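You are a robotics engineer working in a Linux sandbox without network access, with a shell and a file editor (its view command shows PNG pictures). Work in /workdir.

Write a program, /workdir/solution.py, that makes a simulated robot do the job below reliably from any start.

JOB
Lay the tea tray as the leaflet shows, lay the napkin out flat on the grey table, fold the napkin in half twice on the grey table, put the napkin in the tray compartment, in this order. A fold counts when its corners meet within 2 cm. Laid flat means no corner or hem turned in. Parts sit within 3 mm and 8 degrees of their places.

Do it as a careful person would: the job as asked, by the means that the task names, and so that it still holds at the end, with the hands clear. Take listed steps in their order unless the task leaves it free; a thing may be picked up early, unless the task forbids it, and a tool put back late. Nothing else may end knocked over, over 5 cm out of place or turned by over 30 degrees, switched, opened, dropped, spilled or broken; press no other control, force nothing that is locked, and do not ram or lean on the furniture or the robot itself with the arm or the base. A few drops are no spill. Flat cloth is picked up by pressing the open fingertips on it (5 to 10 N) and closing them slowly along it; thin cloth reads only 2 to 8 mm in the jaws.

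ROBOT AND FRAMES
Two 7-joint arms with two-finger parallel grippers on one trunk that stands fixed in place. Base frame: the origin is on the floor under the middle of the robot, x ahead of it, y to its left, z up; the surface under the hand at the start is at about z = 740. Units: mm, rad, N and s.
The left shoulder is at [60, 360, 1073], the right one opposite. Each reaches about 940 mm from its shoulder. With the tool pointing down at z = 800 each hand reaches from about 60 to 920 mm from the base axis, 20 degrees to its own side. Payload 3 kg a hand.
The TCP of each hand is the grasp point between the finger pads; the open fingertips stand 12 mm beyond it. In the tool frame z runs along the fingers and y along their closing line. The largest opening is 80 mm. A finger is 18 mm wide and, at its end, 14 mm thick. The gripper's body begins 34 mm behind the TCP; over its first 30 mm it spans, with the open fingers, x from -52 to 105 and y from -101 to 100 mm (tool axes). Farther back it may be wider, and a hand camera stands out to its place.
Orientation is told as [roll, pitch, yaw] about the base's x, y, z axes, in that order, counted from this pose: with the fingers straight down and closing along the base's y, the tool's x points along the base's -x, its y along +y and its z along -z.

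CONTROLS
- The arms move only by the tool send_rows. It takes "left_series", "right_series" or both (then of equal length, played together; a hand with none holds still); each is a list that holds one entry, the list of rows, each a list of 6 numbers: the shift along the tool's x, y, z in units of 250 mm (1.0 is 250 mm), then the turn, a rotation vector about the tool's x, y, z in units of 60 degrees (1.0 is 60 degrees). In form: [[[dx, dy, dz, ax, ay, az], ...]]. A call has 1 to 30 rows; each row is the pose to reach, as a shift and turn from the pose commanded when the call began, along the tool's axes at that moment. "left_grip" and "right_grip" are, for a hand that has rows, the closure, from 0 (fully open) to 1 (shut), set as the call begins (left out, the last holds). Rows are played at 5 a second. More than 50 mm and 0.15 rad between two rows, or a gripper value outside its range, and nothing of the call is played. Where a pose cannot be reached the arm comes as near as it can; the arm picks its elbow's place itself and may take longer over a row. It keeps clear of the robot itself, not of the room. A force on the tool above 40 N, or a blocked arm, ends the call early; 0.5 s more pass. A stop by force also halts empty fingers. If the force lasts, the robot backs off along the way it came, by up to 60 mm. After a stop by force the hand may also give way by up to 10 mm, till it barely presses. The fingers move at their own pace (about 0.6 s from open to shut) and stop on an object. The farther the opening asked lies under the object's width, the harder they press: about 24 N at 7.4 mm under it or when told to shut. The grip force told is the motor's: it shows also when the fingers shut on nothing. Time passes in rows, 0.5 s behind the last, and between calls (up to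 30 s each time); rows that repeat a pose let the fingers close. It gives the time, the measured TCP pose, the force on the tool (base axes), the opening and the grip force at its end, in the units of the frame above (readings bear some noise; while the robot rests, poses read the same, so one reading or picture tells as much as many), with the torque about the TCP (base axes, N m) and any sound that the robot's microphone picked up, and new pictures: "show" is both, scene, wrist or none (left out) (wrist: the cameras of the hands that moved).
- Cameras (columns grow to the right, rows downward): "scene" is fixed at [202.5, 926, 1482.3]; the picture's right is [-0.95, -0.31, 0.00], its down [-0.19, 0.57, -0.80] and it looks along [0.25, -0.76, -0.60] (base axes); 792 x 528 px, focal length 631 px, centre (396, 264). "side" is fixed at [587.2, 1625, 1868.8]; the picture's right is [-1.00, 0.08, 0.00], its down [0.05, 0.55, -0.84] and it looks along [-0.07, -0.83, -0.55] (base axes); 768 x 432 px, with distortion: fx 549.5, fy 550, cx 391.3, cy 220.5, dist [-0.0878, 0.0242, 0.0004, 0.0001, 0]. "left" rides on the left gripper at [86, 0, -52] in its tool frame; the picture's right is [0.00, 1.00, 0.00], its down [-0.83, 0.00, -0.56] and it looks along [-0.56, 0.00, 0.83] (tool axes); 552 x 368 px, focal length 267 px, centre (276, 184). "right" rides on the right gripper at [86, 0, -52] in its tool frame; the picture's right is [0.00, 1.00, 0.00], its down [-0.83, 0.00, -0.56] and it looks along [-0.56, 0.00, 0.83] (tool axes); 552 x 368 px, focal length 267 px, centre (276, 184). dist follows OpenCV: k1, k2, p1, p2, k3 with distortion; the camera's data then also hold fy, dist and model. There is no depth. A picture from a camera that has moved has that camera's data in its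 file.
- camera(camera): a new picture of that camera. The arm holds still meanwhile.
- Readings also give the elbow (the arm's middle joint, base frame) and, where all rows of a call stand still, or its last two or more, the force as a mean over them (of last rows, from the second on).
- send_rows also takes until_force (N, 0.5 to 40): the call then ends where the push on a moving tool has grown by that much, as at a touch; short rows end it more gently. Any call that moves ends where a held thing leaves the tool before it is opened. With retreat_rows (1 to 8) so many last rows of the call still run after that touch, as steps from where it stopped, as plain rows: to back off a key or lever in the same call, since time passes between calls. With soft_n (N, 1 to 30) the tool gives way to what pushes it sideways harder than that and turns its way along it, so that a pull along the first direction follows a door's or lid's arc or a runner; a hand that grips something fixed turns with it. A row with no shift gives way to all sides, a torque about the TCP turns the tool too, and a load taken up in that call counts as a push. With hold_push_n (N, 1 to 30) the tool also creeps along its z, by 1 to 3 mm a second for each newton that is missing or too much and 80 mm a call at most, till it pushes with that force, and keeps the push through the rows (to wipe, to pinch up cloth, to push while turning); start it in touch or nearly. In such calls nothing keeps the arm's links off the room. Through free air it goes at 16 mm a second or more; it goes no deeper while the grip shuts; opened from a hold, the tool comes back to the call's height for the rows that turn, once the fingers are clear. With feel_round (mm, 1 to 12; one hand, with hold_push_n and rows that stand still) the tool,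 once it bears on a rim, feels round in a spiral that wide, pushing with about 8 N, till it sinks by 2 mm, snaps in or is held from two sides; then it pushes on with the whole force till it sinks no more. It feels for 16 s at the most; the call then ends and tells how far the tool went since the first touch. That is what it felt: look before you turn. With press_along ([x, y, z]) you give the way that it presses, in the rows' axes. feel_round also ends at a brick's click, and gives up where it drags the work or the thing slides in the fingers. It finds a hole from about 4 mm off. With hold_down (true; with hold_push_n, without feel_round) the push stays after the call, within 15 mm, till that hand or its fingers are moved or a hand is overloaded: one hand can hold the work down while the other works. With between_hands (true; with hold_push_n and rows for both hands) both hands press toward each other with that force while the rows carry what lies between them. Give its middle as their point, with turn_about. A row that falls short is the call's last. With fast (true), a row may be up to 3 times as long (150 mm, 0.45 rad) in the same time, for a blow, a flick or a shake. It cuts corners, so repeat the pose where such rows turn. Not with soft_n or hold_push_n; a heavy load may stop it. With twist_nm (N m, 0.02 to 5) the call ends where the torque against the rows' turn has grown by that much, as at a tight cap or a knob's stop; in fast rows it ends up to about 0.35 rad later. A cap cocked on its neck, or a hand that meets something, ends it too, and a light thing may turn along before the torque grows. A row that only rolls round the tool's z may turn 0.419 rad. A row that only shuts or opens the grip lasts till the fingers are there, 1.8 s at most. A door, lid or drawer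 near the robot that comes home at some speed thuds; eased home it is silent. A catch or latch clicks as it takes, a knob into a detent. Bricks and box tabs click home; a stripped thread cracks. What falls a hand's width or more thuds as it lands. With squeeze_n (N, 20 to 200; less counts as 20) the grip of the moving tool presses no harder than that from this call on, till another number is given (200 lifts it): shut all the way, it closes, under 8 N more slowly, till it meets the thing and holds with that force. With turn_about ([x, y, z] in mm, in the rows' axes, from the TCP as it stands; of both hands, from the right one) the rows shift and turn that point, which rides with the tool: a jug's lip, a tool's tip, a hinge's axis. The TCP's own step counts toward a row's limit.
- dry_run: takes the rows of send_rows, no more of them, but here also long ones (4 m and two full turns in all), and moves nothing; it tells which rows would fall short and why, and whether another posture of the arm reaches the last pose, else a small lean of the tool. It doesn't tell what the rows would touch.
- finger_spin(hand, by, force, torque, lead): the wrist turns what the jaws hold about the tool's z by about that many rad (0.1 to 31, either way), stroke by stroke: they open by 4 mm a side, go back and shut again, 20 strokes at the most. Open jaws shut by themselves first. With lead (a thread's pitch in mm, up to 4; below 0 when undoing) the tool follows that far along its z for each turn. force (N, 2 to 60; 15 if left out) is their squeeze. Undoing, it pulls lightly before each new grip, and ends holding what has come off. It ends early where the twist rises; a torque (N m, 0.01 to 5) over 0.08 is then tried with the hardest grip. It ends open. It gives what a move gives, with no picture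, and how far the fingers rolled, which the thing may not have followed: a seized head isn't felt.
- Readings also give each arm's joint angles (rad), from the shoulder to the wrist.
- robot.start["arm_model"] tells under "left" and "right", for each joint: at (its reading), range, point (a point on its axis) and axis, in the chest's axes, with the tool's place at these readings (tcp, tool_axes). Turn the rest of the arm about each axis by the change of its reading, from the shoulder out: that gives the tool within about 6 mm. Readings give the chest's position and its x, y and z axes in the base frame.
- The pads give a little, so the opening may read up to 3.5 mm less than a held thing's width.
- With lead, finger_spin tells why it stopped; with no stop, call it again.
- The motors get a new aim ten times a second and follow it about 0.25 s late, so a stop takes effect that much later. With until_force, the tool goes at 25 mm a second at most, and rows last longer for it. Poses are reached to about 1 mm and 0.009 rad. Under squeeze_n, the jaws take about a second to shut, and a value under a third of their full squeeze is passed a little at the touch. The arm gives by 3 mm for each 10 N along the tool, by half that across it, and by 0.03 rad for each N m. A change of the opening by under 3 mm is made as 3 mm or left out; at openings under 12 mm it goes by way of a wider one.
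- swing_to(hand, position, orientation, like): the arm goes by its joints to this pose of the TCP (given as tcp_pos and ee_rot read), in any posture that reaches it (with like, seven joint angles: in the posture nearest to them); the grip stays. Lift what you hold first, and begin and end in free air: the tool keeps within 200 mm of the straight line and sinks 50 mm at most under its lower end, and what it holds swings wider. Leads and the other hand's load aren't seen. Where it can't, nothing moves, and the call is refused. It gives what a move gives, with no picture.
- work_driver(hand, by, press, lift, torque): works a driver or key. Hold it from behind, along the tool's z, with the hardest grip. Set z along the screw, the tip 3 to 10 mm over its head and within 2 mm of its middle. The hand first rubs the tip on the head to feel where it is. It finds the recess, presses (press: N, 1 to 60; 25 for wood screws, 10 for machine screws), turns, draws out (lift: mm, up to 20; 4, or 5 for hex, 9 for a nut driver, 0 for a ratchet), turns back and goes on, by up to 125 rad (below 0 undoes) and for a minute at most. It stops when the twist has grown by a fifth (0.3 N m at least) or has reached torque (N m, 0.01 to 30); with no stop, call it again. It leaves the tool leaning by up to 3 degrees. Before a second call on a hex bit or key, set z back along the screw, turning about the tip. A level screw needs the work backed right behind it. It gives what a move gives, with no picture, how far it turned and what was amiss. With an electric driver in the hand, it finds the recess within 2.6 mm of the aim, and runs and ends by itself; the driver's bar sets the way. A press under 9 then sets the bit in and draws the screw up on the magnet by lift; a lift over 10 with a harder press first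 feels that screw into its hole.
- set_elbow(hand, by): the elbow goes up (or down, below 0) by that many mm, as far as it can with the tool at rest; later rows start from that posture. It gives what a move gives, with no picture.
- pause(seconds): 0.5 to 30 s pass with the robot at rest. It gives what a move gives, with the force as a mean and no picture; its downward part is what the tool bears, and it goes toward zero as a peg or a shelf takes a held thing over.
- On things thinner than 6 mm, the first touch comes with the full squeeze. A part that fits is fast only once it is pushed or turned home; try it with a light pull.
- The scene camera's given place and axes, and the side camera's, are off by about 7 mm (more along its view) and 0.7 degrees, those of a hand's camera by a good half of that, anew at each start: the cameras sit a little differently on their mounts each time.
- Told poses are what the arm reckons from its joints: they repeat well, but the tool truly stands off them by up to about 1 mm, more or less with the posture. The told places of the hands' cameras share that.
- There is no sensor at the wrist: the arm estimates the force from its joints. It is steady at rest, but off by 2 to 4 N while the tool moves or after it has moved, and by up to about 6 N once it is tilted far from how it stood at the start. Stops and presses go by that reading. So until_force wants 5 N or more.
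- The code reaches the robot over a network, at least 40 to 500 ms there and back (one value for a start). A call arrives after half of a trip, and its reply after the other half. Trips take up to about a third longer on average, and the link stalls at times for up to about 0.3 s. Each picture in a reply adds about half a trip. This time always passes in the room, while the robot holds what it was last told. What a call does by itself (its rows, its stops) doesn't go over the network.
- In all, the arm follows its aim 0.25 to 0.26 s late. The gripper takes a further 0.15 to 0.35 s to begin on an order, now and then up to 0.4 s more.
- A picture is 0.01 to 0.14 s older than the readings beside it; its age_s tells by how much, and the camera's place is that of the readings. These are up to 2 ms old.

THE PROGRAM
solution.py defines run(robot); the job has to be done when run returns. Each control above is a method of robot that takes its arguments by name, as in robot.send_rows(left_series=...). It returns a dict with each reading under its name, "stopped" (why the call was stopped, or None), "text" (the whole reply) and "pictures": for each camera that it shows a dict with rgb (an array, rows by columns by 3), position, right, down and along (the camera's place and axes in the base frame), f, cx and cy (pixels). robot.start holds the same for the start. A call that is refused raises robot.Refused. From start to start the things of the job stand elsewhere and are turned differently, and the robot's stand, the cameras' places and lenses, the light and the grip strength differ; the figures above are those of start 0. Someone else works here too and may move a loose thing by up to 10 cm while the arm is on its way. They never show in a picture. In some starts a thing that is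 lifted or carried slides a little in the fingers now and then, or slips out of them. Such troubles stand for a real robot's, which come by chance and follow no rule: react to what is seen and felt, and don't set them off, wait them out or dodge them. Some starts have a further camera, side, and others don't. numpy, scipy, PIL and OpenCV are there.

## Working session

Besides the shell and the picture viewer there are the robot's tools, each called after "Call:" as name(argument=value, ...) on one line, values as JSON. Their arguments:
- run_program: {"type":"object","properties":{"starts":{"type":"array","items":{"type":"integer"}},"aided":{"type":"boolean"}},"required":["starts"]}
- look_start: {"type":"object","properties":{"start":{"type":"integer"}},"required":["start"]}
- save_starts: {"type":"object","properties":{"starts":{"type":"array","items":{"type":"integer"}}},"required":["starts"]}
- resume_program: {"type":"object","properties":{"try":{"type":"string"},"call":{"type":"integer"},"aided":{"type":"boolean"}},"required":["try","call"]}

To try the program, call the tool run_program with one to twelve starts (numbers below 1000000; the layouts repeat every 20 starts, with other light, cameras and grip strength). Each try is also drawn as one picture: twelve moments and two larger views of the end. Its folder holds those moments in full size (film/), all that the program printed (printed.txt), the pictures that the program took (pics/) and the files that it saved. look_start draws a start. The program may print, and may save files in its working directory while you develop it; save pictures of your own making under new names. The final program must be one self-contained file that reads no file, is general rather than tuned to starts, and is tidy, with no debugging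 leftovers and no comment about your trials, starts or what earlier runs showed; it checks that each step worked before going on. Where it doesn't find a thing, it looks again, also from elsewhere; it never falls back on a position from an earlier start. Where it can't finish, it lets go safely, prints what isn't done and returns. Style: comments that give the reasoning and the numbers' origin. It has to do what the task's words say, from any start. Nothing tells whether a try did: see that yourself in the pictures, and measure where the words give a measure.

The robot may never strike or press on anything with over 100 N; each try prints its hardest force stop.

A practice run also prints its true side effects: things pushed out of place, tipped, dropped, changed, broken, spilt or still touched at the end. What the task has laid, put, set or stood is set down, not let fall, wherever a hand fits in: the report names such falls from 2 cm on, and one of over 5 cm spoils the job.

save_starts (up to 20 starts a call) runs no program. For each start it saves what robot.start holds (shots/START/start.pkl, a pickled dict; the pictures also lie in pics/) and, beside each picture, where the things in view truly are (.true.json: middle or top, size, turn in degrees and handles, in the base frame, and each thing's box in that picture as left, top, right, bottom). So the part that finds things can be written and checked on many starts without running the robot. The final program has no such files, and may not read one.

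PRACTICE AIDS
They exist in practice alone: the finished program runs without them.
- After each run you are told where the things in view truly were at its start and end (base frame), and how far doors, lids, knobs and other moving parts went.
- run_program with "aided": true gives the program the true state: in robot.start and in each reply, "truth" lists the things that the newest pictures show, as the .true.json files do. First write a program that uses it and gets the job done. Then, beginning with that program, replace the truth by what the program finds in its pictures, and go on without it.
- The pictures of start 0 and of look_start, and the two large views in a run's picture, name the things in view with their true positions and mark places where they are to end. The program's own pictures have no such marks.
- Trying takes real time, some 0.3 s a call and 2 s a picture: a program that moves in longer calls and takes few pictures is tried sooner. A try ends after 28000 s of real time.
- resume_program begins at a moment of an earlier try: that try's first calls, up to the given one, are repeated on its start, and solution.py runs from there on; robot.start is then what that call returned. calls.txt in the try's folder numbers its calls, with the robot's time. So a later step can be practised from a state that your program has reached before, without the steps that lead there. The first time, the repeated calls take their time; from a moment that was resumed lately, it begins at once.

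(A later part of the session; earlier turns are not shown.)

```bash
cd /workdir; ls; wc -l src/*.py; cat bad.sh; ./bad.sh 053 | cut -c1-220 | head -80
```

```text
__pycache__
bad.sh
build.sh
cam.py
crop.py
ds.py
ed.py
lay.py
lg.sh
lib.py
mock.py
mont.py
multi.py
pics
rel.sh
runs
shots
show.py
shown.py
solution.py
src
start0
tops.py
truth.json
truth.py
v
vcat.py
x.sh
zoom.py
   420 src/cloth.py
   114 src/cloth_eye.py
   213 src/core.py
    82 src/dev.py
    21 src/job.py
   259 src/parts.py
   284 src/room.py
   324 src/see.py
   235 src/things.py
    23 src/x0.py
    84 src/x1.py
    27 src/xl.py
  2086 total
#!/bin/bash
for d in runs/$1_start*; do grep -E "passed its|blocked|reach|FAILED|Error|Failed|REFUSED" $d/out.txt | sed "s/'like': \[[^]]*\]//; s/the force on the tool passed.*/40N/; s/approached as far as the arm can//; s/^/${d#*start}:/" | cut -c1-${2:-230}; done
0:FAILED it is not where the fingers came to take it
0:FAILED no hand can take it as it lies
0:FAILED no hand can take it as it lies
0:FAILED no hand can take it as it lies
0:FAILED no hand can take it as it lies
0:FAILED no hand can take it as it lies
0:FAILED no hand can take it as it lies
0:FAILED no hand can take it as it lies
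0:FAILED no hand can take it as it lies
0:FAILED no hand can take it as it lies
0:FAILED no hand can take it as it lies
0:FAILED no hand can take it as it lies
0:FAILED no hand can take it as it lies
0:FAILED no hand can take it as it lies
0:FAILED no hand can take it as it lies
12:  #27 send_rows   L[604.4,434.6,1019.7][0.0,0.58,0.0] w80.1 F[1.2,0.3,-0.9] R[595.2,84.2,1021.1][0.0,0.54,-0.0] w80.1 F[-0.8,-0.2,0.5] t51.4  {'right hand out of reach, ': 'row 4 (row 4: the arm is stretched; short by
12:  #43 send_rows   L[603.7,434.7,1019.7][0.01,0.57,0.0] w79.7 F[-0.6,0.8,-1.6] R[594.8,85.2,1021.8][0.01,0.54,0.01] w80.1 F[-0.8,-1.8,0.0] t76.2  {'right hand out of reach, ': 'row 4 (row 4: the arm is stretched; short
12:FAILED it slipped out of the fingers
12:FAILED it is not where the fingers came to take it
12:  #338 send_rows   L[603.0,440.7,1018.7][-0.0,0.59,-0.01] w79.6 F[1.8,0.4,-1.7] R[590.4,90.1,1021.7][0.0,0.55,0.0] w80.1 F[-1.1,-1.1,-0.2] t497.2  {'right hand out of reach, ': 'row 5 (row 5: the arm is stretched; sho
12:  #354 send_rows   L[602.6,440.9,1019.6][0.0,0.59,0.01] w80.1 F[0.9,0.6,-1.5] R[590.8,89.7,1020.9][0.0,0.55,0.0] w80.1 F[-0.7,-1.1,-0.1] t532.1  {'right hand out of reach, ': 'row 5 (row 5: the arm is stretched; short
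12:  #373 send_rows   L[602.5,440.5,1018.6][-0.01,0.59,-0.01] w80.1 F[1.8,0.0,-2.5] R[588.3,91.7,1021.5][0.0,0.54,0.0] w79.7 F[0.5,-1.4,-0.8] t569.0  {'right hand out of reach, ': 'row 5 (row 5: the arm is stretched; sho
12:  #393 send_rows   L[602.6,439.9,1018.9][0.01,0.6,0.0] w79.7 F[-0.2,-1.4,-2.8] R[589.9,90.2,1020.9][-0.0,0.55,-0.0] w80.1 F[0.6,0.3,0.2] t601.2  {'right hand out of reach, ': 'row 5 (row 5: the arm is stretched; short
12:  #411 send_rows   L[602.4,441.0,1018.3][-0.0,0.59,0.0] w80.1 F[2.4,-0.7,-2.1] R[588.5,89.6,1020.9][-0.0,0.55,0.0] w79.6 F[0.4,-2.2,-1.6] t633.8  {'right hand out of reach, ': 'row 5 (row 5: the arm is stretched; shor
12:  #431 send_rows   L[602.2,441.1,1018.8][-0.0,0.59,0.0] w80.1 F[2.3,0.7,-1.7] R[588.6,89.8,1020.8][-0.0,0.55,-0.0] w79.6 F[0.0,-2.6,-0.6] t677.0  {'right hand out of reach, ': 'row 5 (row 5: the arm is stretched; shor
12:  #459 send_rows   L[603.4,441.2,1018.3][0.0,0.59,0.0] w80.1 F[0.6,1.1,-2.9] R[589.0,90.8,1020.7][-0.0,0.55,0.0] w79.6 F[-0.6,-0.6,-2.3] t728.9  {'right hand out of reach, ': 'row 5 (row 5: the arm is stretched; short
12:  #478 send_rows   L[603.0,441.4,1018.5][0.0,0.6,0.01] w80.1 F[1.6,-1.0,-0.6] R[587.6,90.1,1021.6][-0.0,0.54,0.0] w79.7 F[-0.5,-2.0,-0.8] t758.4  {'right hand out of reach, ': 'row 5 (row 5: the arm is stretched; shor
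12:  #492 send_rows   L[603.2,441.4,1019.0][-0.0,0.59,0.0] w79.6 F[0.9,-0.8,-1.2] R[587.4,91.2,1021.7][0.0,0.54,0.0] w79.7 F[-0.7,-2.0,-0.1] t781.9  {'right hand out of reach, ': 'row 5 (row 5: the arm is stretched; shor
12:  #506 send_rows   L[602.7,441.5,1019.7][0.01,0.59,0.0] w79.7 F[2.4,0.0,-2.8] R[588.1,90.7,1021.8][0.0,0.55,0.0] w79.7 F[-1.1,-2.8,2.5] t808.8  {'right hand out of reach, ': 'row 5 (row 5: the arm is stretched; short 
12:  #524 send_rows   L[601.5,442.0,1018.2][-0.0,0.59,0.0] w79.7 F[2.6,-0.1,-1.8] R[590.0,89.7,1021.0][0.0,0.56,0.0] w79.7 F[0.5,-1.2,0.5] t840.5  {'right hand out of reach, ': 'row 5 (row 5: the arm is stretched; short 
12:  #543 send_rows   L[601.6,440.9,1019.6][-0.01,0.59,-0.0] w80.1 F[1.8,1.7,-1.0] R[587.2,91.9,1021.7][0.0,0.55,0.01] w80.1 F[-0.3,-1.8,-2.1] t877.3  {'right hand out of reach, ': 'row 5 (row 5: the arm is stretched; sh
12:  #557 send_rows   L[603.3,441.0,1018.5][0.0,0.59,0.01] w79.7 F[0.9,-0.8,-1.8] R[588.3,90.7,1022.2][-0.0,0.54,0.0] w80.1 F[-1.3,-2.3,0.8] t903.5  {'right hand out of reach, ': 'row 5 (row 5: the arm is stretched; shor
12:  #576 send_rows   L[603.2,441.0,1019.8][0.0,0.59,0.0] w80.1 F[1.4,-1.1,-2.3] R[589.6,89.0,1020.2][0.0,0.56,-0.0] w80.1 F[-0.6,-1.8,-0.1] t934.0  {'right hand out of reach, ': 'row 5 (row 5: the arm is stretched; shor
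12:  #604 send_rows   L[602.7,441.5,1018.3][0.0,0.59,0.0] w80.1 F[1.4,-1.4,-1.7] R[589.3,89.3,1021.7][0.0,0.56,-0.0] w80.1 F[-1.1,-1.5,0.4] t985.8  {'right hand out of reach, ': 'row 5 (row 5: the arm is stretched; short
12:  #622 send_rows   L[602.9,440.2,1018.8][0.0,0.59,-0.0] w80.1 F[3.4,0.0,-2.0] R[588.4,90.9,1021.6][-0.0,0.55,0.0] w80.1 F[-0.8,-2.1,0.1] t1019.5  {'right hand out of reach, ': 'row 5 (row 5: the arm is stretched; shor
12:  #638 send_rows   L[602.6,440.4,1020.0][0.0,0.59,-0.0] w80.1 F[2.6,-0.7,-1.6] R[588.6,90.2,1021.4][-0.0,0.55,-0.0] w79.6 F[-0.6,-1.4,-0.4] t1051.2  {'right hand out of reach, ': 'row 5 (row 5: the arm is stretched; s
12:  #666 send_rows   L[602.6,441.2,1019.8][-0.01,0.59,-0.0] w79.6 F[1.6,1.3,-2.5] R[589.8,90.8,1020.7][0.0,0.55,0.0] w79.9 F[-0.4,-0.9,0.1] t1101.7  {'right hand out of reach, ': 'row 5 (row 5: the arm is stretched; sho
12:  #688 send_rows   L[602.2,440.9,1018.2][0.0,0.59,0.0] w79.9 F[1.8,0.6,-2.0] R[589.3,90.5,1020.5][0.0,0.55,0.0] w79.9 F[-0.8,-0.9,-0.8] t1138.1  {'right hand out of reach, ': 'row 5 (row 5: the arm is stretched; short
12:  #714 send_rows {'left_grip': 0.0}  L[513.4,656.1,760.6][-0.0,-0.0,-1.57] w79.9 F[0.5,0.7,1.0] t1185.7 stopped in row 6 (left hand): 40N
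16:FAILED it slipped out of the fingers
16:FAILED no hand can take it as it lies
16:FAILED no hand can take it as it lies
16:FAILED no hand can take it as it lies
16:FAILED no hand can take it as it lies
16:FAILED no hand can take it as it lies
16:FAILED no hand can take it as it lies
16:FAILED no hand can take it as it lies
16:FAILED no hand can take it as it lies
16:FAILED no hand can take it as it lies
16:FAILED no hand can take it as it lies
16:FAILED no hand can take it as it lies
16:FAILED no hand can take it as it lies
21:FAILED no hand can take it as it lies
21:FAILED no hand can take it as it lies
21:FAILED no hand can take it as it lies
21:FAILED no hand can take it as it lies
21:FAILED no hand can take it as it lies
21:FAILED no hand can take it as it lies
21:FAILED no hand can take it as it lies
21:FAILED no hand can take it as it lies
21:FAILED no hand can take it as it lies
21:FAILED no hand can take it as it lies
21:FAILED no hand can take it as it lies
21:FAILED no hand can take it as it lies
21:FAILED no hand can take it as it lies
21:FAILED no hand can take it as it lies
26:FAILED no hand can take it as it lies
26:FAILED no hand can take it as it lies
26:FAILED it is not where the fingers came to take it
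26:FAILED it is not where the fingers came to take it
28:FAILED it does not go into its seat
28:  #251 send_rows   R[680.8,-382.4,798.6][-0.04,-0.78,0.07] w56.3 F[-1.4,0.6,0.5] t443.2 stopped in row 3 (right hand): 40N
28:  #404 send_rows {'hold_push_n': 6}  L[566.6,-120.0,756.8][0.0,0.49,0.73] w0.0 F[-1.3,0.5,1.8] R[360.0,-59.7,755.1][-0.0,0.47,2.61] w0.0 F[0.5,0.1,-0.7] t728.7 stopped in row 8 (right hand): 40N
30:FAILED it slipped out of the fingers
30:FAILED no hand can take it as it lies
30:FAILED no hand can take it as it lies
30:FAILED no hand can take it as it lies
30:FAILED no hand can take it as it lies
30:FAILED no hand can take it as it lies
30:FAILED no hand can take it as it lies
```

```bash
cd /workdir; cat src/parts.py
```

```text
# ---------------------------------------------------------------- laying the tray

HOVER = 115.0  # from this far above, the camera sees past a held part to its seat
GRASP_GAP, RELEASE_GAP = 14.0, 7.0  # how much wider than a part the jaws are to take it and to let it go


def grips(part):
    """The tool's possible poses on a part, in the part's frame: turned about its axis and pitched about the closing line."""
    spins = np.radians([0, 15, -15, 30, -30, 180, 165, 195, 150, 210] if part is TEAPOT else np.arange(0, 360, 15))
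    # The teapot is too tall for the palm to be pitched over it; flat parts leave the fingertips little room.
    pitches = {TEAPOT: (0,), LID: (0, 0.3, -0.3), SAUCER: (0, 0.2, -0.2, 0.4, -0.4)}.get(part, (0, 0.3, -0.3, 0.5, -0.5, 0.7, -0.7))
    pads = (part.grip_height - 3) * UP  # the pads' middle is 3 mm beyond the TCP
    return [(pitch, drawn_back(Pose(pads, attitude(spin, pitch * heading(spin))), 3)) for pitch in pitches for spin in spins]


class TeaSet:
    """Lays the tray. The right hand seats every part; one it cannot take upright is first stood on the table for it."""

    def __init__(self, room):
        self.room = room
        self.holding = None  # hand, part, and the part's pose in the tool frame

    def lay(self):
        for part in SEATS:
            trouble = "it would not sit in its place"
            for _ in range(14):
                if self.room.is_seated(part):
                    break
                try:
                    self.advance(part)
                except Failed as failure:
                    trouble = str(failure)
                    dbg("FAILED", trouble)
            if not self.room.is_seated(part):
                raise Failed(f"the {part.name} is not in its place: {trouble}")

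    def advance(self, part):
        """Brings the part one move nearer to its seat."""
        room = self.room
        self.put_aside()
        self.find(part)
        hand = RIGHT if room.parts[part].p[1] < LOOKOUT[LEFT].p[1] - HANDS_APART else LEFT
        self.inspect(hand, part)
        if room.is_seated(part):
            return
        hand, grasp, spot = self.plan(part)
        room.go(OTHER[hand], LOOKOUT[OTHER[hand]])
        self.pick(hand, part, grasp)
        self.place(spot)
        if spot is None:
            self.check(part)

    def still_held(self):
        if self.holding and self.room.width(self.holding[0]) < self.holding[1].width - 6:
            self.holding = None
        return self.holding

    def put_aside(self):
        """Stands a part that is still in a hand on the table."""
        if self.still_held():
            hand = self.holding[0]
            self.place(self.free_spot(hand, self.room.pose(hand).p))

    # ------------------------------------------------------------ seeing

    def find(self, part):
        room = self.room
        room.overview()
        if part not in room.parts:
            room.false_leads = []
        # Fingers, or taller things, may hide it from the lookouts.
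        for y, x in itertools.product((450, 130, -200), (600, 400)):
            if part in room.parts:
                return
            hand = LEFT if y > 0 else RIGHT
            room.go(OTHER[hand], LOOKOUT[OTHER[hand]])
            room.find_parts(room.look_round(hand, vec(x, y, TABLE), 280))
        if part not in room.parts:
            raise Failed("it is not to be seen")

    def hide_others(self, views, part):
        """Masks the parts that stand nearer to the camera than this one."""
        middle = apply(self.room.parts[part], part.middle)
        for view, (other, pose) in itertools.product(views, self.room.parts.items()):
            if norm(apply(pose, other.middle) - view.camera.p) < norm(middle - view.camera.p) - 1:
                other.hide(view, pose)
        return views

    def inspect(self, hand, part):
        room = self.room
        middle = apply(room.parts[part], part.middle)
        views = self.hide_others(room.look_round(hand, middle, HOVER + 25), part)
        score, pose = settle(views, part, [room.parts.pop(part)], room.ground)
        if score < 0.7:
            chart = Chart(middle, vec(150, 150), 3.0)
            score, pose = max((score, pose), find_part(views, part, chart, room.on_table(chart.points), room.ground), key=first)
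        dbg("INSPECT", hand, part.name, score, off(part, pose))
        if score < 0.45:
            room.false_leads = room.false_leads[-2:] + [middle]
            raise Failed("it is no longer where it was seen")
        room.parts[part] = pose

    def check(self, part):
        """Measures a part that has just been seated, and the tray in the same pictures."""
        room = self.room
        views = self.hide_others(room.look_round(RIGHT, apply(room.parts[part], part.middle), HOVER + 35, (-0.6, 0.6)), part)
        free = fit(views, room.parts[part], part.seated_edges, FREE, (9, 5, 3, 2))
        level = fit(views, upright(part, free), part.seated_edges, UPRIGHT, (3, 2))
        free_score, level_score = (likeness(views, pose, part, part.seated_edges) for pose in (free, level))
        room.parts[part] = level if level_score > 0.85 * free_score else free
        dbg("CHECK", part.name, free_score, level_score, off(part, free), off(part, level), "seat", local(room.seat(part), room.parts[part].p), room.is_seated(part))
        if max(free_score, level_score) < 0.45:
            del room.parts[part]

    def in_hand(self):
        """Measures the held part anew, as it may have slid or swung between the pads; gives the view and its pose in the tool."""
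        if not self.still_held():
            raise Failed("it slipped out of the fingers")
        hand, part, held = self.holding
        view, found = self.room.look(hand), []
        slides = box(np.arange(-8, 9, 2), [0], np.arange(-4, 13, 2)) @ view.tool.R.T
        for swing in (None, 0, 0.2, -0.2, 0.45, -0.45):
            guess = compose(nudged(view.tool, vec(0, 0, 0, 0, swing or 0, 0)), held)
            if swing is not None:
                guess = scan([view], guess, part.edges, slides, over=7)[1]
            pose = fit([view], guess, part.edges, FREE / 3, (8, 4, 3, 2))
            found.append((likeness([view], pose, part), compose(inverse(view.tool), pose)))
            if found[-1][0] > 0.65:
                break
        dbg("HELD", part.name, vec(*map(first, found)) * 100, "slid", apply(best_of(found), part.middle) - apply(held, part.middle), off(part, compose(view.tool, best_of(found))))
        self.holding = hand, part, best_of(found)
        return view, best_of(found)

    # ------------------------------------------------------------ planning

    def merit(self, hand, pose, opening, obstacles):
        """How good a pose is to take or leave a part at; minus infinity if the hand cannot be there."""
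        ease = min(comfort(hand, p) for p in (pose, drawn_back(pose, HOVER), shifted(pose, HOVER * UP)))
        if ease < 0 or SIDE[hand] * (pose.p[1] - LOOKOUT[OTHER[hand]].p[1]) < HANDS_APART:
            return -np.inf
        corners = hand_corners(pose, opening)
        room = min(clearance(pose, opening, obstacles), 3 * np.min(corners[:, 2] - self.room.ground(corners)), 16)
        return np.sqrt(room) + ease - 2 * norm(lean_of(-pose.R[:, 2])) ** 2 - 0.1 * yaw_and_lean(hand, pose)[2] if room > 1 else -np.inf

    def leave_pose(self, hand, part, held, spot):
        """The best (merit, tool pose) that stands the held part upright on `spot`, or with None in its seat."""
        room = self.room
        place = room.seat(part) if spot is None else Pose(spot, np.eye(3))
        obstacles = room.obstacles(but=part)
        if spot is None:  # what lies right under the part is its seat, not in the way
            obstacles = obstacles[norm((obstacles - place.p)[:, :2]) > 30]
        spins = [0] if part is TEAPOT and spot is None else np.radians(np.arange(0, 360, 10))
        poses = [compose(nudged(place, vec(0, 0, 0, 0, 0, spin)), inverse(held)) for spin in spins]
        return max(((self.merit(hand, pose, part.width + RELEASE_GAP, obstacles), pose) for pose in poses), key=first)

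    def free_spot(self, hand, near):
        """Level ground with room around it, that this hand and the right one both reach."""
        room = self.room
        spots = room.chart.points[::4, ::4].reshape(-1, 2)
        good = (outside(room.table, TABLE_HALF, spots) < -65) & (abs(outside(room.board, BOARD_HALF, spots)) > 36)
        good &= outside(room.tray, TRAY_HALF, spots) > 0
        for reacher in (hand, RIGHT):
            good &= abs(norm(spots - SHOULDER[reacher][:2]) - 540) < 195
            good &= SIDE[reacher] * (spots[:, 1] - LOOKOUT[OTHER[reacher]].p[1]) > HANDS_APART + 10
        if not good.any():
            raise Failed("there is no room to stand it on the table")
        spots = spots[good]
        spot = spots[np.argmax(np.minimum(cKDTree(room.obstacles()[:, :2]).query(spots)[0], 100) - 0.05 * norm(spots - near[:2]))]
        return at(spot, room.ground(spot))

    def plan(self, part):
        """The hand, its pose on the part, and the spot to stand the part on (None: its seat)."""
        pose, obstacles = self.room.parts[part], self.room.obstacles(but=part)
        if part is not TEAPOT:  # a round part has no front; this way one closing line is level
            pose = Pose(pose.p, tipped(lean_of(pose.R[:, 2])) @ turn(bearing(pose.R[:, 2]) * UP))
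        for hand, to_seat in ((RIGHT, True), (LEFT, False), (RIGHT, False)):
            spot = None if to_seat else self.free_spot(hand, pose.p)
            leaving, options = {}, []
            for index, (pitch, grip) in enumerate(grips(part)):
                taking = self.merit(hand, compose(pose, grip), min(part.width + GRASP_GAP, 80), obstacles)
                if taking > -np.inf and not (to_seat and (pitch or tilt_of(pose) > 0.6)):
                    kind = index if part is TEAPOT else pitch
                    if kind not in leaving:
                        leaving[kind] = self.leave_pose(hand, part, inverse(grip), spot)[0]
                    options.append((taking + leaving[kind], compose(pose, grip)))
            if options and max(options, key=first)[0] > -np.inf:
                dbg("PLAN", part.name, hand, spot, max(options, key=first)[0], yaw_and_lean(hand, best_of(options)))
                return hand, best_of(options), spot
        raise Failed("no hand can take it as it lies")

    # ------------------------------------------------------------ handling

    def pick(self, hand, part, grasp):
        room = self.room
        room.go(hand, drawn_back(grasp, HOVER), opening=80)
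        # Someone may have moved the part meanwhile: look once more above it, and again round it before closing.
        for back, options in ((50, {"opening": part.width + GRASP_GAP}), (0, {"until_force": 8}), (0, None)):
            view = self.hide_others([room.look(hand)], part)[0]
            seen = fit([view], room.parts[part], part.edges, vec(3, 3, 3, 1e-5, 1e-5, 1e-5), (9, 5, 3))
            dbg("NEAR", back, likeness([view], seen, part), seen.p - room.parts[part].p)
            there = likeness([view], seen, part) > 0.3 and norm(seen.p - room.parts[part].p) < 6
            if not there or (options and not room.move({hand: [drawn_back(grasp, back)] * 2}, step=30, **options)):
                room.move({hand: drawn_back(grasp, HOVER)}, step=20)
                raise Failed("it is not where the fingers came to take it")
        room.rest([hand], 3, opening=0)
        if abs(room.width(hand) - part.width + 1) > 4.5:
            room.rest([hand], 2, opening=max(room.width(hand), part.width) + RELEASE_GAP)
            room.move({hand: drawn_back(grasp, HOVER)}, step=20)
            raise Failed("the fingers did not close on it")
        self.holding = hand, part, compose(inverse(room.pose(hand)), room.parts.pop(part))
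        room.false_leads = []
        room.shift([hand], 40 * UP, step=15)

    def place(self, spot):
        """Stands the held part on `spot`, or with None in its seat."""
        room, (hand, part, _) = self.room, self.holding
        held = self.in_hand()[1]
        merit, goal = self.leave_pose(hand, part, held, spot)
        if merit == -np.inf and spot is None:
            raise Failed("it has shifted too far in the fingers")
        room.go(hand, shifted(goal, (HOVER if spot is None else 40) * UP), load=apply(held, part.points))
        view, held = self.in_hand()
        if spot is None:
            self.aim(view, part, held)
        place = room.seat(part) if spot is None else Pose(spot, np.eye(3))
        if part is not TEAPOT or spot is not None:
            place = Pose(place.p, upright(part, compose(view.tool, held)).R)
        goal = compose(place, inverse(held))
        # Stop just above the seat's rim, so that the last move is short and hence exact.
        entry = shifted(goal, (12 + (part.pieces[0][:, 2].max() if spot is None else 0)) * UP)
        room.move({hand: [entry] * 2}, step=25)
        room.move({hand: shifted(goal, -6 * UP)}, step=2.5, until_force=6)
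        standing = compose(room.pose(hand), held)
        dbg("DOWN", part.name, standing.p - place.p, "merit", merit)
        if spot is None and standing.p[2] > place.p[2] + 5.5:
            room.move({hand: shifted(entry, 20 * UP)}, step=15)
            raise Failed("it does not go into its seat")
        room.rest([hand], 2, opening=part.width + RELEASE_GAP)
        self.holding, room.parts[part] = None, standing
        room.move({hand: [drawn_back(room.pose(hand), back) for back in (10, 30, 75)]}, step=25)

    def aim(self, view, part, held):
        """Measures the seat in the picture that shows the held part, so that the camera's errors cancel."""
        room, support = self.room, SEATS[part][0]
        part.hide(view, compose(view.tool, held))
        for other in set(room.parts) - {support} - ({TEAPOT} if support is INFUSER else set()):
            other.hide(view, room.parts[other])
        before, model = (room.tray, tray_edges) if support is None else (room.parts[support], support.seated_edges)
        seen = fit([view], before, model, LEVEL, (7, 4, 2))
        dbg("AIM", agreement([view], seen, model), seen.p - before.p, off(support or "tray", seen))
        if agreement([view], seen, model)[0] < 0.4:
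            room.parts.pop(support, None)
            raise Failed("its seat is no longer where it was seen")
        if support is None:
            room.tray = seen
        else:
            room.parts[support] = seen
```

```bash
cd /workdir; cat src/core.py src/room.py
```

```text
import itertools
from collections import Counter, namedtuple

import cv2
import numpy as np
from scipy import ndimage
from scipy.optimize import least_squares
from scipy.spatial import cKDTree
from scipy.spatial.transform import Rotation

# ---------------------------------------------------------------- geometry

LEFT, RIGHT = HANDS = ("left", "right")
OTHER = {LEFT: RIGHT, RIGHT: LEFT}
SIDE = {LEFT: 1.0, RIGHT: -1.0}
UP = np.array([0.0, 0.0, 1.0])
FINGERS_DOWN = np.diag([-1.0, 1.0, -1.0])  # tool axes at roll = pitch = yaw = 0
TABLE = 740.0  # height of the table top, as told
Pose = namedtuple("Pose", "p R")


class Failed(Exception):
    """A step that cannot be completed; the text says why."""


def vec(*values):
    return np.array(values, float)


def norm(v):
    return np.linalg.norm(v, axis=-1)


def unit(v):
    return v / np.maximum(norm(v), 1e-9)[..., None]


def wrap(angle):
    return (angle + np.pi) % (2 * np.pi) - np.pi


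def heading(angle):
    return np.stack([np.cos(angle), np.sin(angle)], -1)


def bearing(v):
    return np.arctan2(v[..., 1], v[..., 0])


def across(v):
    """The level vector v turned a quarter turn to its left."""
    return np.stack([-v[..., 1], v[..., 0]], -1)


def at(xy, z):
    xy = np.asarray(xy, float)[..., :2]
    return np.concatenate([xy, np.broadcast_to(z, xy.shape[:-1])[..., None]], -1)


def turn(rotation_vector):
    return Rotation.from_rotvec(rotation_vector).as_matrix()


def tipped(lean):
    """Rotation that tips the vertical toward `lean`, by the length of `lean` in rad."""
    return turn([-lean[1], lean[0], 0.0])


def lean_of(axis):
    return unit(axis[:2]) * np.arccos(np.clip(axis[2], -1, 1))


def attitude(yaw, lean=(0.0, 0.0)):
    """Tool axes: fingers down, turned by `yaw`, then the wrist tipped toward `lean`."""
    return tipped(lean) @ turn(yaw * UP) @ FINGERS_DOWN


def shifted(pose, by):
    return Pose(pose.p + by, pose.R)


def drawn_back(pose, by):
    return shifted(pose, -by * pose.R[:, 2])


# ---------------------------------------------------------------- arms

SHOULDER = {hand: vec(60, 360 * SIDE[hand], 1073) for hand in HANDS}
# From arm_model: the wrist lies 207 mm behind the TCP, and the last joint turns
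# 2.86 rad either way from a middle that is 0.785 rad inward of the arm's bearing.
WRIST_BACK, YAW_SPAN, YAW_MIDDLE = 207.0, 2.86, 0.785
TIP = 12.0  # fingertips beyond the TCP


def yaw_and_lean(hand, pose):
    """Inverse of attitude(), with the yaw unwrapped into the last joint's range.

    Also gives how far that yaw is from the middle of the range.
    """
    lean = lean_of(-pose.R[:, 2])
    yaw = bearing((tipped(lean).T @ pose.R @ FINGERS_DOWN)[:, 0])
    wrist = pose.p - WRIST_BACK * pose.R[:, 2]
    middle = bearing(wrist - SHOULDER[hand]) - SIDE[hand] * YAW_MIDDLE
    return middle + wrap(yaw - middle), lean, abs(wrap(yaw - middle))


def wrist_of(hand, pose):
    """Where the forearm ends, and how steeply it runs down to there with the elbow up.

    From arm_model: the upper arm is 327 mm long, the forearm 393 mm, and it ends 88 mm off the tool's axis.
    """
    z, out = pose.R[:, 2], drawn_back(pose, WRIST_BACK).p - SHOULDER[hand]
    radial = unit(at(out, 0))
    wrist = out - 88 * unit(radial - (radial @ z) * z)
    span = np.clip(norm(wrist), 100, 719)
    return SHOULDER[hand] + wrist, np.arccos((span ** 2 + 393 ** 2 - 327 ** 2) / (2 * 393 * span)) - np.arcsin(unit(wrist)[2])


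def comfort(hand, pose):
    """How far within the arm's reach a pose is: below 0 it is out of reach, from 1 on easy.

    The elbow's range lets the wrist be 213 to 719 mm from the shoulder. The wrist
    bends back by 0.58 rad from the forearm's end, which is itself bent by 0.21 rad.
    """
    (wrist, slope), z = wrist_of(hand, pose), pose.R[:, 2]
    out = wrist - SHOULDER[hand]
    bend = np.arctan2(-z[2], unit(at(out, 0)) @ z) - slope - 0.21
    return min((norm(out) - 225) / 60, (700 - norm(out)) / 60, (bend + 0.45) / 0.3,
               (YAW_SPAN - 0.2 - yaw_and_lean(hand, pose)[2]) / 0.6, 1)


def between(hand, a, b, shares):
    """Poses part of the way from a to b, turning the way round that the last joint allows."""
    (yaw_a, lean_a, _), (yaw_b, lean_b, _) = yaw_and_lean(hand, a), yaw_and_lean(hand, b)
    return [Pose(a.p + s * (b.p - a.p), attitude(yaw_a + s * (yaw_b - yaw_a), lean_a + s * (lean_b - lean_a)))
            for s in shares]


def rows_needed(hand, a, b, step):
    (yaw_a, lean_a, _), (yaw_b, lean_b, _) = yaw_and_lean(hand, a), yaw_and_lean(hand, b)
    angle = np.hypot(abs(yaw_b - yaw_a) + 0.4 * norm(lean_b - lean_a), norm(lean_b - lean_a))
    return int(max(norm(b.p - a.p) / step, angle / 0.14)) + 1  # a row may turn 0.15 rad


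class Arms:
    """Moves the two hands through poses given in the base frame."""

    def __init__(self, robot):
        self.robot = robot
        self.reading = robot.start

    def pose(self, hand):
        R = Rotation.from_euler("xyz", self.reading[hand + "_ee_rot"]).as_matrix() @ FINGERS_DOWN
        return Pose(vec(*self.reading[hand + "_tcp_pos"]), R)

    def width(self, hand):
        return self.reading[hand + "_width"]

    def force(self, hand):
        return vec(*self.reading.get(hand + "_mean force", self.reading[hand + "_force"]))

    def series(self, paths):
        arguments = {}
        for hand, path in paths.items():
            now = self.pose(hand)
            arguments[hand + "_series"] = [[
                [*(now.R.T @ (pose.p - now.p) / 250),
                 *(Rotation.from_matrix(now.R.T @ pose.R).as_rotvec() / (np.pi / 3))] for pose in path]]
        return arguments

    def play(self, paths, opening=None, **options):
        """One call of send_rows. True if it was neither stopped nor fell short."""
        arguments = self.series(paths)
        if opening is not None:
            arguments.update({hand + "_grip": float(np.clip(1 - opening / 80, 0, 1)) for hand in paths})
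        self.reading = self.robot.send_rows(**arguments, **options)
        return self.reading["stopped"] is None and not any("out of reach" in key for key in self.reading)

    def trace(self, goals, step):
        """Rows through each hand's waypoints; the hands pass their waypoints together."""
        goals = {hand: [goal] if isinstance(goal, Pose) else list(goal) for hand, goal in goals.items()}
        paths = {hand: [self.pose(hand)] for hand in goals}
        for leg in zip(*goals.values()):
            count = max(rows_needed(hand, paths[hand][-1], goal, step) for hand, goal in zip(goals, leg))
            for hand, goal in zip(goals, leg):
                paths[hand] += between(hand, paths[hand][-1], goal, np.arange(1, count + 1) / count)
        return {hand: path[1:] for hand, path in paths.items()}

    def move(self, goals, step=47.0, opening=None, **options):
        """Straight moves of `step` mm a row (50 allowed), in calls of 30 rows."""
        paths = self.trace(goals, step)
        for start in range(0, len(next(iter(paths.values()))), 30):
            if not self.play({hand: path[start:start + 30] for hand, path in paths.items()}, opening, **options):
                return False
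        return True

    def shift(self, hands, by, **options):
        return self.move({hand: shifted(self.pose(hand), by) for hand in hands}, **options)

    def rest(self, hands, rows, **options):
        return self.play({hand: [self.pose(hand)] * rows for hand in hands}, **options)

    def swing(self, hand, goal):
        """By the joints to `goal`, in the posture nearest to the plain one with the elbow up."""
        azimuth, yaw = bearing(goal.p - SHOULDER[hand]), yaw_and_lean(hand, goal)[0]
        try:
            self.reading = self.robot.swing_to(
                hand=hand, position=goal.p.tolist(),
                like=[-SIDE[hand] * azimuth, 0.3, 0.0, 2.0, 0.0, 0.8, SIDE[hand] * (yaw - azimuth)],
                orientation=Rotation.from_matrix(goal.R @ FINGERS_DOWN).as_euler("xyz").tolist())
        except self.robot.Refused:
            return False
        return self.reading["stopped"] is None


# ---------------------------------------------------------------- the room


def eye_pose(target, distance, yaw=0.0, tilt=0.0):
    """The tool's pose at which its camera looks at `target`, `tilt` ahead of straight down."""
    R = attitude(yaw, (CAMERA_PITCH - tilt) * heading(yaw))
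    return Pose(target - distance * (R @ CAMERA.R)[:, 2] - R @ CAMERA.p, R)


# Between them these two views cover the table's front half. A hand with nothing to do waits here.
LOOKOUT = {LEFT: eye_pose(vec(510, 420, TABLE), 440), RIGHT: eye_pose(vec(510, -290, TABLE), 440)}
HANDS_APART = 230.0  # two half widths of a hand, and some air


def hand_boxes(opening):
    """Fingers, palm, camera and wrist as boxes: least and greatest x, half width in y, and z of the front face."""
    finger = opening / 2
    return vec([-9, 9, finger + 14.5, TIP], [-11, 11, finger + 21, -6], [-11, 11, finger + 27, -14], [-20, 20, 101, -34],
               [-32, 32, 102, -42], [-52, 0, 18, -43], [0, 115, 20, -46], [-55, 55, 55, -100])


def clearance(pose, opening, points, radii=0.0, enough=50):
    """The least distance from the hand to these points or balls, up to `enough`; below zero they are in its way."""
    near = norm(points - drawn_back(pose, 130).p) - radii < 180 + enough
    x, y, z = local(pose, points[near]).T
    x_low, x_high, half, front = hand_boxes(opening).T[..., None]
    back = np.where(front > -100, -115, -280)
    beyond = np.stack([np.maximum(x_low - x, x - x_high), abs(y) - half, np.maximum(z - front, back - z)], -1)
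    distances = norm(np.maximum(beyond, 0)) + np.minimum(beyond.max(-1), 0)
    return np.min(distances - np.broadcast_to(radii, near.shape)[near], initial=enough)


def hand_corners(pose, opening):
    return apply(pose, np.vstack([box((low, high), (-half, half), [z]) for low, high, half, z in hand_boxes(opening)]))


def arm_balls(hand, pose):
    """Centres and radii of balls that fill the arm from the hand up to the elbow. The forearm bulges inward."""
    (wrist, slope), top = wrist_of(hand, pose), drawn_back(pose, WRIST_BACK).p
    inward = SIDE[hand] * np.cross(pose.R[:, 2], unit(top - wrist))
    upward = np.sin(slope) * UP - np.cos(slope) * unit(at(wrist - SHOULDER[hand], 0))
    balls = [(drawn_back(pose, back).p, 52) for back in (110, 155, 200, 245)]
    balls += [(wrist + up * upward + aside * inward, radius) for up, aside, radius in
              ((0, 0, 56), (0, 75, 52), (70, 85, 42), (140, 80, 40), (210, 40, 58), (290, 0, 62), (393, 0, 100))]
    return map(np.array, zip(*balls))


def arm_gap(poses, opening):
    """The least distance between the two arms, with the hands at these poses."""
    balls = {hand: tuple(arm_balls(hand, poses[hand])) for hand in HANDS}
    (left, left_radii), (right, right_radii) = balls.values()
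    gaps = [np.min(norm(left[:, None] - right) - left_radii[:, None] - right_radii)]
    shell = np.vstack([box(np.linspace(low, high, 4), np.linspace(-half, half, 7), (z, z - 40))
                       for low, high, half, z in hand_boxes(opening)])
    for hand in HANDS:
        gaps.append(clearance(poses[OTHER[hand]], opening, apply(poses[hand], shell), enough=100))
        gaps.append(clearance(poses[OTHER[hand]], opening, *balls[hand], enough=100))
    return min(gaps)


def above(hand, point, height, yaw):
    """The pose that points at `point` from `height`, as nearly straight down as the arm's reach allows."""
    outward = unit((point - SHOULDER[hand])[:2])
    poses = [drawn_back(Pose(point, attitude(yaw, lean * outward)), height) for lean in np.linspace(-0.6, 0.6, 13)]
    return max(poses, key=lambda pose: min(comfort(hand, pose), 0.4) - 0.2 * norm(lean_of(-pose.R[:, 2])))


class Room(Arms):
    """Keeps track of where things are, and moves the hands clear of them."""

    def __init__(self, robot):
        super().__init__(robot)
        self.chart = Chart(vec(550, 0), vec(400, 850), 3.0)  # all that the arms reach
        self.mount, self.parts = {}, {}
        self.table = self.leaflet = self.board = self.tray = None
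        self.napkin = np.zeros((0, 3))
        self.false_leads = []  # places where the part now wanted seemed to be, but from close by was not

    # ------------------------------------------------------------ looking

    def look(self, hand):
        picture = self.robot.camera(camera=hand)["pictures"][hand]
        if hand not in self.mount:
            self.mount[hand] = rough_mount(picture)
        view = View(picture, self.mount[hand]).hide_fingers(self.width(hand))
        if self.leaflet:  # its pictures of the things must not pass for the things
            view.hide(self.leaflet_points())
        return view

    def look_round(self, hand, point, height, turns=(-0.8, 0.8)):
        """Pictures of a place from above it; turning the wrist takes the camera round it."""
        yaws = bearing(point - SHOULDER[hand]) - SIDE[hand] * 0.3 + vec(*turns)
        now = yaw_and_lean(hand, self.pose(hand))[0]
        views = []
        for yaw in yaws if abs(yaws[0] - now) < abs(yaws[-1] - now) else yaws[::-1]:
            self.go(hand, above(hand, point, height, yaw), opening=80)
            views.append(self.look(hand))
        return views

    def survey(self):
        """Finds the table and what is on it, and the hand cameras' true mounts."""
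        views = []
        for poses in ({hand: eye_pose(vec(690, 50 + 230 * SIDE[hand], TABLE), 490, tilt=0.45) for hand in HANDS}, LOOKOUT):
            self.move({hand: [pose, pose] for hand, pose in poses.items()}, opening=80)
            views += [self.look(hand) for hand in HANDS]
        chart, slopes = self.chart, self.chart.slopes(views, TABLE)
        self.table = chart.best_pose(lambda R: chart.outline(slopes, TABLE_HALF, R), range(-4, 5))
        self.find_tray(views)
        slopes *= self.bare_table(views)[..., None]

        def leaflet_foot(R):
            # Of all the lines on the leaflet, only its foot has plain table in front of it.
            rise, foot = chart.rising(slopes, R[:, 0]), vec(-LEAFLET_HALF[0], 0, 0)
            return (chart.around(rise, (grid((0, LEAFLET_HALF[1]), 3) + foot) @ R.T)
                    - chart.around(rise, (grid((6, LEAFLET_HALF[1]), 3) + foot - vec(16, 0, 0)) @ R.T))
        self.leaflet = chart.best_pose(leaflet_foot, range(-20, 21))
        self.find_board(views)
        for hand, name, model in ((LEFT, "board", board_edges), (RIGHT, "tray", tray_edges)):
            own = views[HANDS.index(hand)::2] + self.look_round(hand, getattr(self, name).p, 270, (-1.3, 0, 1.3))
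            self.mount[hand], pose = fine_mount([view.picture for view in own], self.mount[hand], getattr(self, name), model)
            setattr(self, name, pose)
            self.go(hand, LOOKOUT[hand])
            dbg("MOUNT", hand, self.mount[hand] * [1, 1, 1, 57, 57, 57], off(name, pose))
        dbg("ROOM", off("table", self.table), off("leaflet", self.leaflet))

    def on_table(self, points, margin=15):
        return outside(self.table, TABLE_HALF, points) < -margin

    def bare_table(self, views):
        """The chart's cells that are on the table and clear of the tray and the napkin."""
        return (self.on_table(self.chart.points) & (outside(self.tray, TRAY_HALF, self.chart.points) > 20)
                & ~grown(self.chart.share(views, "yellow", TABLE) > 0, 3))

    def find_tray(self, views):
        chart = self.chart
        wood = chart.share(views, "wood", TABLE + 16) * self.on_table(chart.points, 10)
        rough = chart.best_pose(lambda R: chart.around(wood, grid(TRAY_HALF, chart.cell) @ R.T), range(0, 180, 3))
        poses = [fit(views, nudged(rough, vec(0, 0, 0, 0, 0, way)), tray_edges, LEVEL, (12, 7, 4, 2)) for way in (0, np.pi)]
        # The outline is the same either way round; the rings tell which it is.
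        self.tray = max(poses, key=lambda pose: sum(
            scan([view], pose, lambda *seen: tray_edges(*seen)[-4:], grid((9, 9), 1.5), 2.5)[0] for view in views))
        if chart.read(wood, apply(self.tray, grid(TRAY_HALF, 10))).mean() < 0.35:
            raise Failed("the tea tray is not to be seen")

    def find_board(self, views):
        chart = self.chart
        allowed = self.bare_table(views) & (outside(self.leaflet, LEAFLET_HALF + vec(0, 60), chart.points) > 20)
        slopes = chart.slopes(views, TABLE + BOARD_TOP) * allowed[..., None]
        rough = chart.best_pose(lambda R: chart.outline(slopes, BOARD_HALF, R), range(-90, 90, 3))
        self.board = fit(views, rough, board_edges, LEVEL, (6, 3))

    def overview(self):
        """Looks from both lookouts, and searches anew for whatever is not where it was."""
        for hand in HANDS:
            self.go(hand, LOOKOUT[hand], opening=80)
        views = [self.look(hand) for hand in HANDS]
        riding = {part: compose(inverse(self.tray), self.parts[part]) for part in SEATS if self.is_seated(part)}
        self.tray = fit(views, self.tray, tray_edges, LEVEL, (5, 2))
        dbg("TRAY", agreement(views[1:], self.tray, tray_edges)[0], off("tray", self.tray))
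        if agreement(views[1:], self.tray, tray_edges)[0] < 0.45:
            self.find_tray(views)
        self.parts.update({part: compose(self.tray, pose) for part, pose in riding.items()})
        self.find_napkin(views)
        self.find_parts(views)

    def find_napkin(self, views):
        """Points that the napkin may fill: those that every view shows yellow. Crumpled, it is about 60 mm high."""
        on_table = self.on_table(self.chart.points, 0)
        self.napkin = np.vstack([
            at(self.chart.points[::3, ::3][grown(on_table & (self.chart.share(views, "yellow", z) > 0.9), -2)[::3, ::3]], z)
            for z in TABLE + vec(5, 25, 45, 60)])

    def worth_a_look(self, points):
        return np.all([self.on_table(points)] + [norm(points - place[:2]) > 35 for place in self.false_leads], 0)

    def find_parts(self, views):
        """Confirms the parts that are still in their places, then searches what is left of the pictures for the others."""
        lost = []
        for part in (TEAPOT, CUP, LID, SAUCER, INFUSER):  # the most distinct first
            pose = self.parts.get(part)
            near = [view for view in views if pose and view.shows(apply(pose, part.points)).mean() > 0.6]
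            if pose and (self.is_seated(part) or not near or max(
                    likeness([view], fit([view], pose, part.edges, LEVEL, (4, 2)), part) for view in near) > 0.45):
                continue
            lost.append(part)
            self.parts.pop(part, None)
        for view, (part, pose) in itertools.product(views, self.parts.items()):
            part.hide(view, pose)
        for part in lost:
            score, pose = find_part(views, part, self.chart, self.worth_a_look(self.chart.points), self.ground)
            dbg("FOUND", part.name, score, off(part, pose))
            if score > 0.45:
                self.parts[part] = pose
                for view in views:
                    part.hide(view, pose)

    # ------------------------------------------------------------ what is where

    def seat(self, part):
        """The part's place as the leaflet shows it. The teapot's handle (its x) points to the small ring."""
        support, offset = SEATS[part]
        return compose(self.tray if support is None else self.parts[support], Pose(offset, np.eye(3)))

    def is_seated(self, part):
        """The task allows 3 mm and 8 degrees; some of that is left for the error of seeing."""
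        support = SEATS[part][0]
        if part not in self.parts or not (support is None or self.is_seated(support)):
            return False
        error = compose(inverse(self.seat(part)), self.parts[part])
        shift, twist = apply(error, part.middle) - part.middle, abs(bearing(error.R[:, 0])) * (part is TEAPOT)
        # A part that has caught on its seat's rim tilts by 4 degrees or more.
        return norm(shift[:2]) < 2.6 and abs(shift[2]) < 2.6 and tilt_of(error) < np.radians(3) and twist < np.radians(5)

    def ground(self, points):
        return (TABLE + BOARD_TOP * (outside(self.board, BOARD_HALF, points) < 0)
                + TRAY_FLOOR * (outside(self.tray, TRAY_HALF, points) < 0))

    def leaflet_points(self):
        face = grid(LEAFLET_HALF + vec(0, 15), 16)
        return apply(self.leaflet, at(face, np.minimum(1.55 * (face[:, 0] + LEAFLET_HALF[0]), LEAFLET_TOP)))  # it leans back 33 degrees

    def obstacles(self, but=None):
        """Points of everything that stands up from the table, and of the wall at its right end."""
        rims = [np.linspace(*ends, 70) for half in (TRAY_HALF, TRAY_HALF - TRAY_WALL) for _, _, ends in sides(half)]
        rims.append(grid((TRAY_HALF[0], TRAY_WALL / 2), 5) + vec(0, DIVIDER_Y, 0))
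        wall = box(np.arange(-345, 345, 25), [-TABLE_HALF[1]], np.arange(0, 700, 25))
        return np.vstack([apply(self.tray, at(np.vstack(rims), TRAY_RIM)), apply(self.table, wall), self.leaflet_points(),
                          *([] if but == "napkin" else [self.napkin]),
                          *(apply(pose, part.points) for part, pose in self.parts.items() if part is not but)])

    # ------------------------------------------------------------ moving

    def route(self, hand, goal, load):
        """Waypoints to `goal`: the straight line, or else the least rise and detour that keep clear and within reach.

        load: points of what the hand holds, in the tool frame.
        """
        start, obstacles, routes = self.pose(hand), self.obstacles(), []
        nearest = cKDTree(obstacles)

        def room_at(pose):
            room = min(clearance(pose, 80, obstacles), arm_gap({hand: pose, OTHER[hand]: self.pose(OTHER[hand])}, 80) / 2)
            if load is not None:
                room = min(room, nearest.query(apply(pose, load[::5]), distance_upper_bound=50)[0].min())
            return min(room / 15, 1 + 3 * comfort(hand, pose), 1)

        enough = min(room_at(start), room_at(goal)) - 0.1
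        for rise, outward in itertools.product((None, 0, 40, 80, 130), (0, 70)):
            level = max(start.p[2], goal.p[2]) + (rise or 0)
            ends = [start, goal] if rise is None else [Pose(at(pose.p, level), pose.R) for pose in (start, goal)]
            middle = between(hand, *ends, [0.5])[0]
            points = [ends[0], shifted(middle, outward * unit(at(middle.p - SHOULDER[hand], 0))), ends[1], goal]
            room = min(room_at(pose) for a, b in zip([start] + points, points)
                       for pose in between(hand, a, b, np.linspace(0, 1, rows_needed(hand, a, b, 25) + 1)[1:]))
            if room >= enough:
                return points
            routes.append((room, points))
        dbg("NO CLEAR ROUTE", enough, [r[0] for r in routes])
        return best_of(routes)

    def go(self, hand, goal, load=None, opening=None):
        """Through free air to `goal`."""
        def raised(pose):
            return Pose(at(pose.p, max(pose.p[2], TABLE + 150)), pose.R)  # above the lidded teapot

        # Straight lines wind the arm up little by little, till its elbow is at the wall or a joint at its
        # limit. So long ways with an empty hand go by the joints, and end in the plain posture.
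        far = load is None and (norm((goal.p - self.pose(hand).p)[:2]) > 120 or norm(goal.p - self.pose(hand).p) > 170)
        for by_joints, outward in ((far, 0), (True, 0), (True, 120)):
            if by_joints:
                # Close under its shoulder the arm can jam at the ends of its wrist joints; outward it comes free.
                start = shifted(raised(self.pose(hand)), outward * unit(at(self.pose(hand).p - SHOULDER[hand], 0)))
                if norm(start.p - self.pose(hand).p) > 5:
                    self.move({hand: start}, opening=opening)
                self.swing(hand, raised(goal))
            if rows_needed(hand, self.pose(hand), goal, 3) == 1 and (opening or 0) < self.width(hand) + 3:
                return
            if self.move({hand: self.route(hand, goal, load)}, step=47 if load is None else 35, opening=opening):
                return
            if "left the tool" in (self.reading["stopped"] or ""):
                raise Failed("it slipped out of the fingers")
        raise Failed(f"the {hand} hand does not get to its goal")
```

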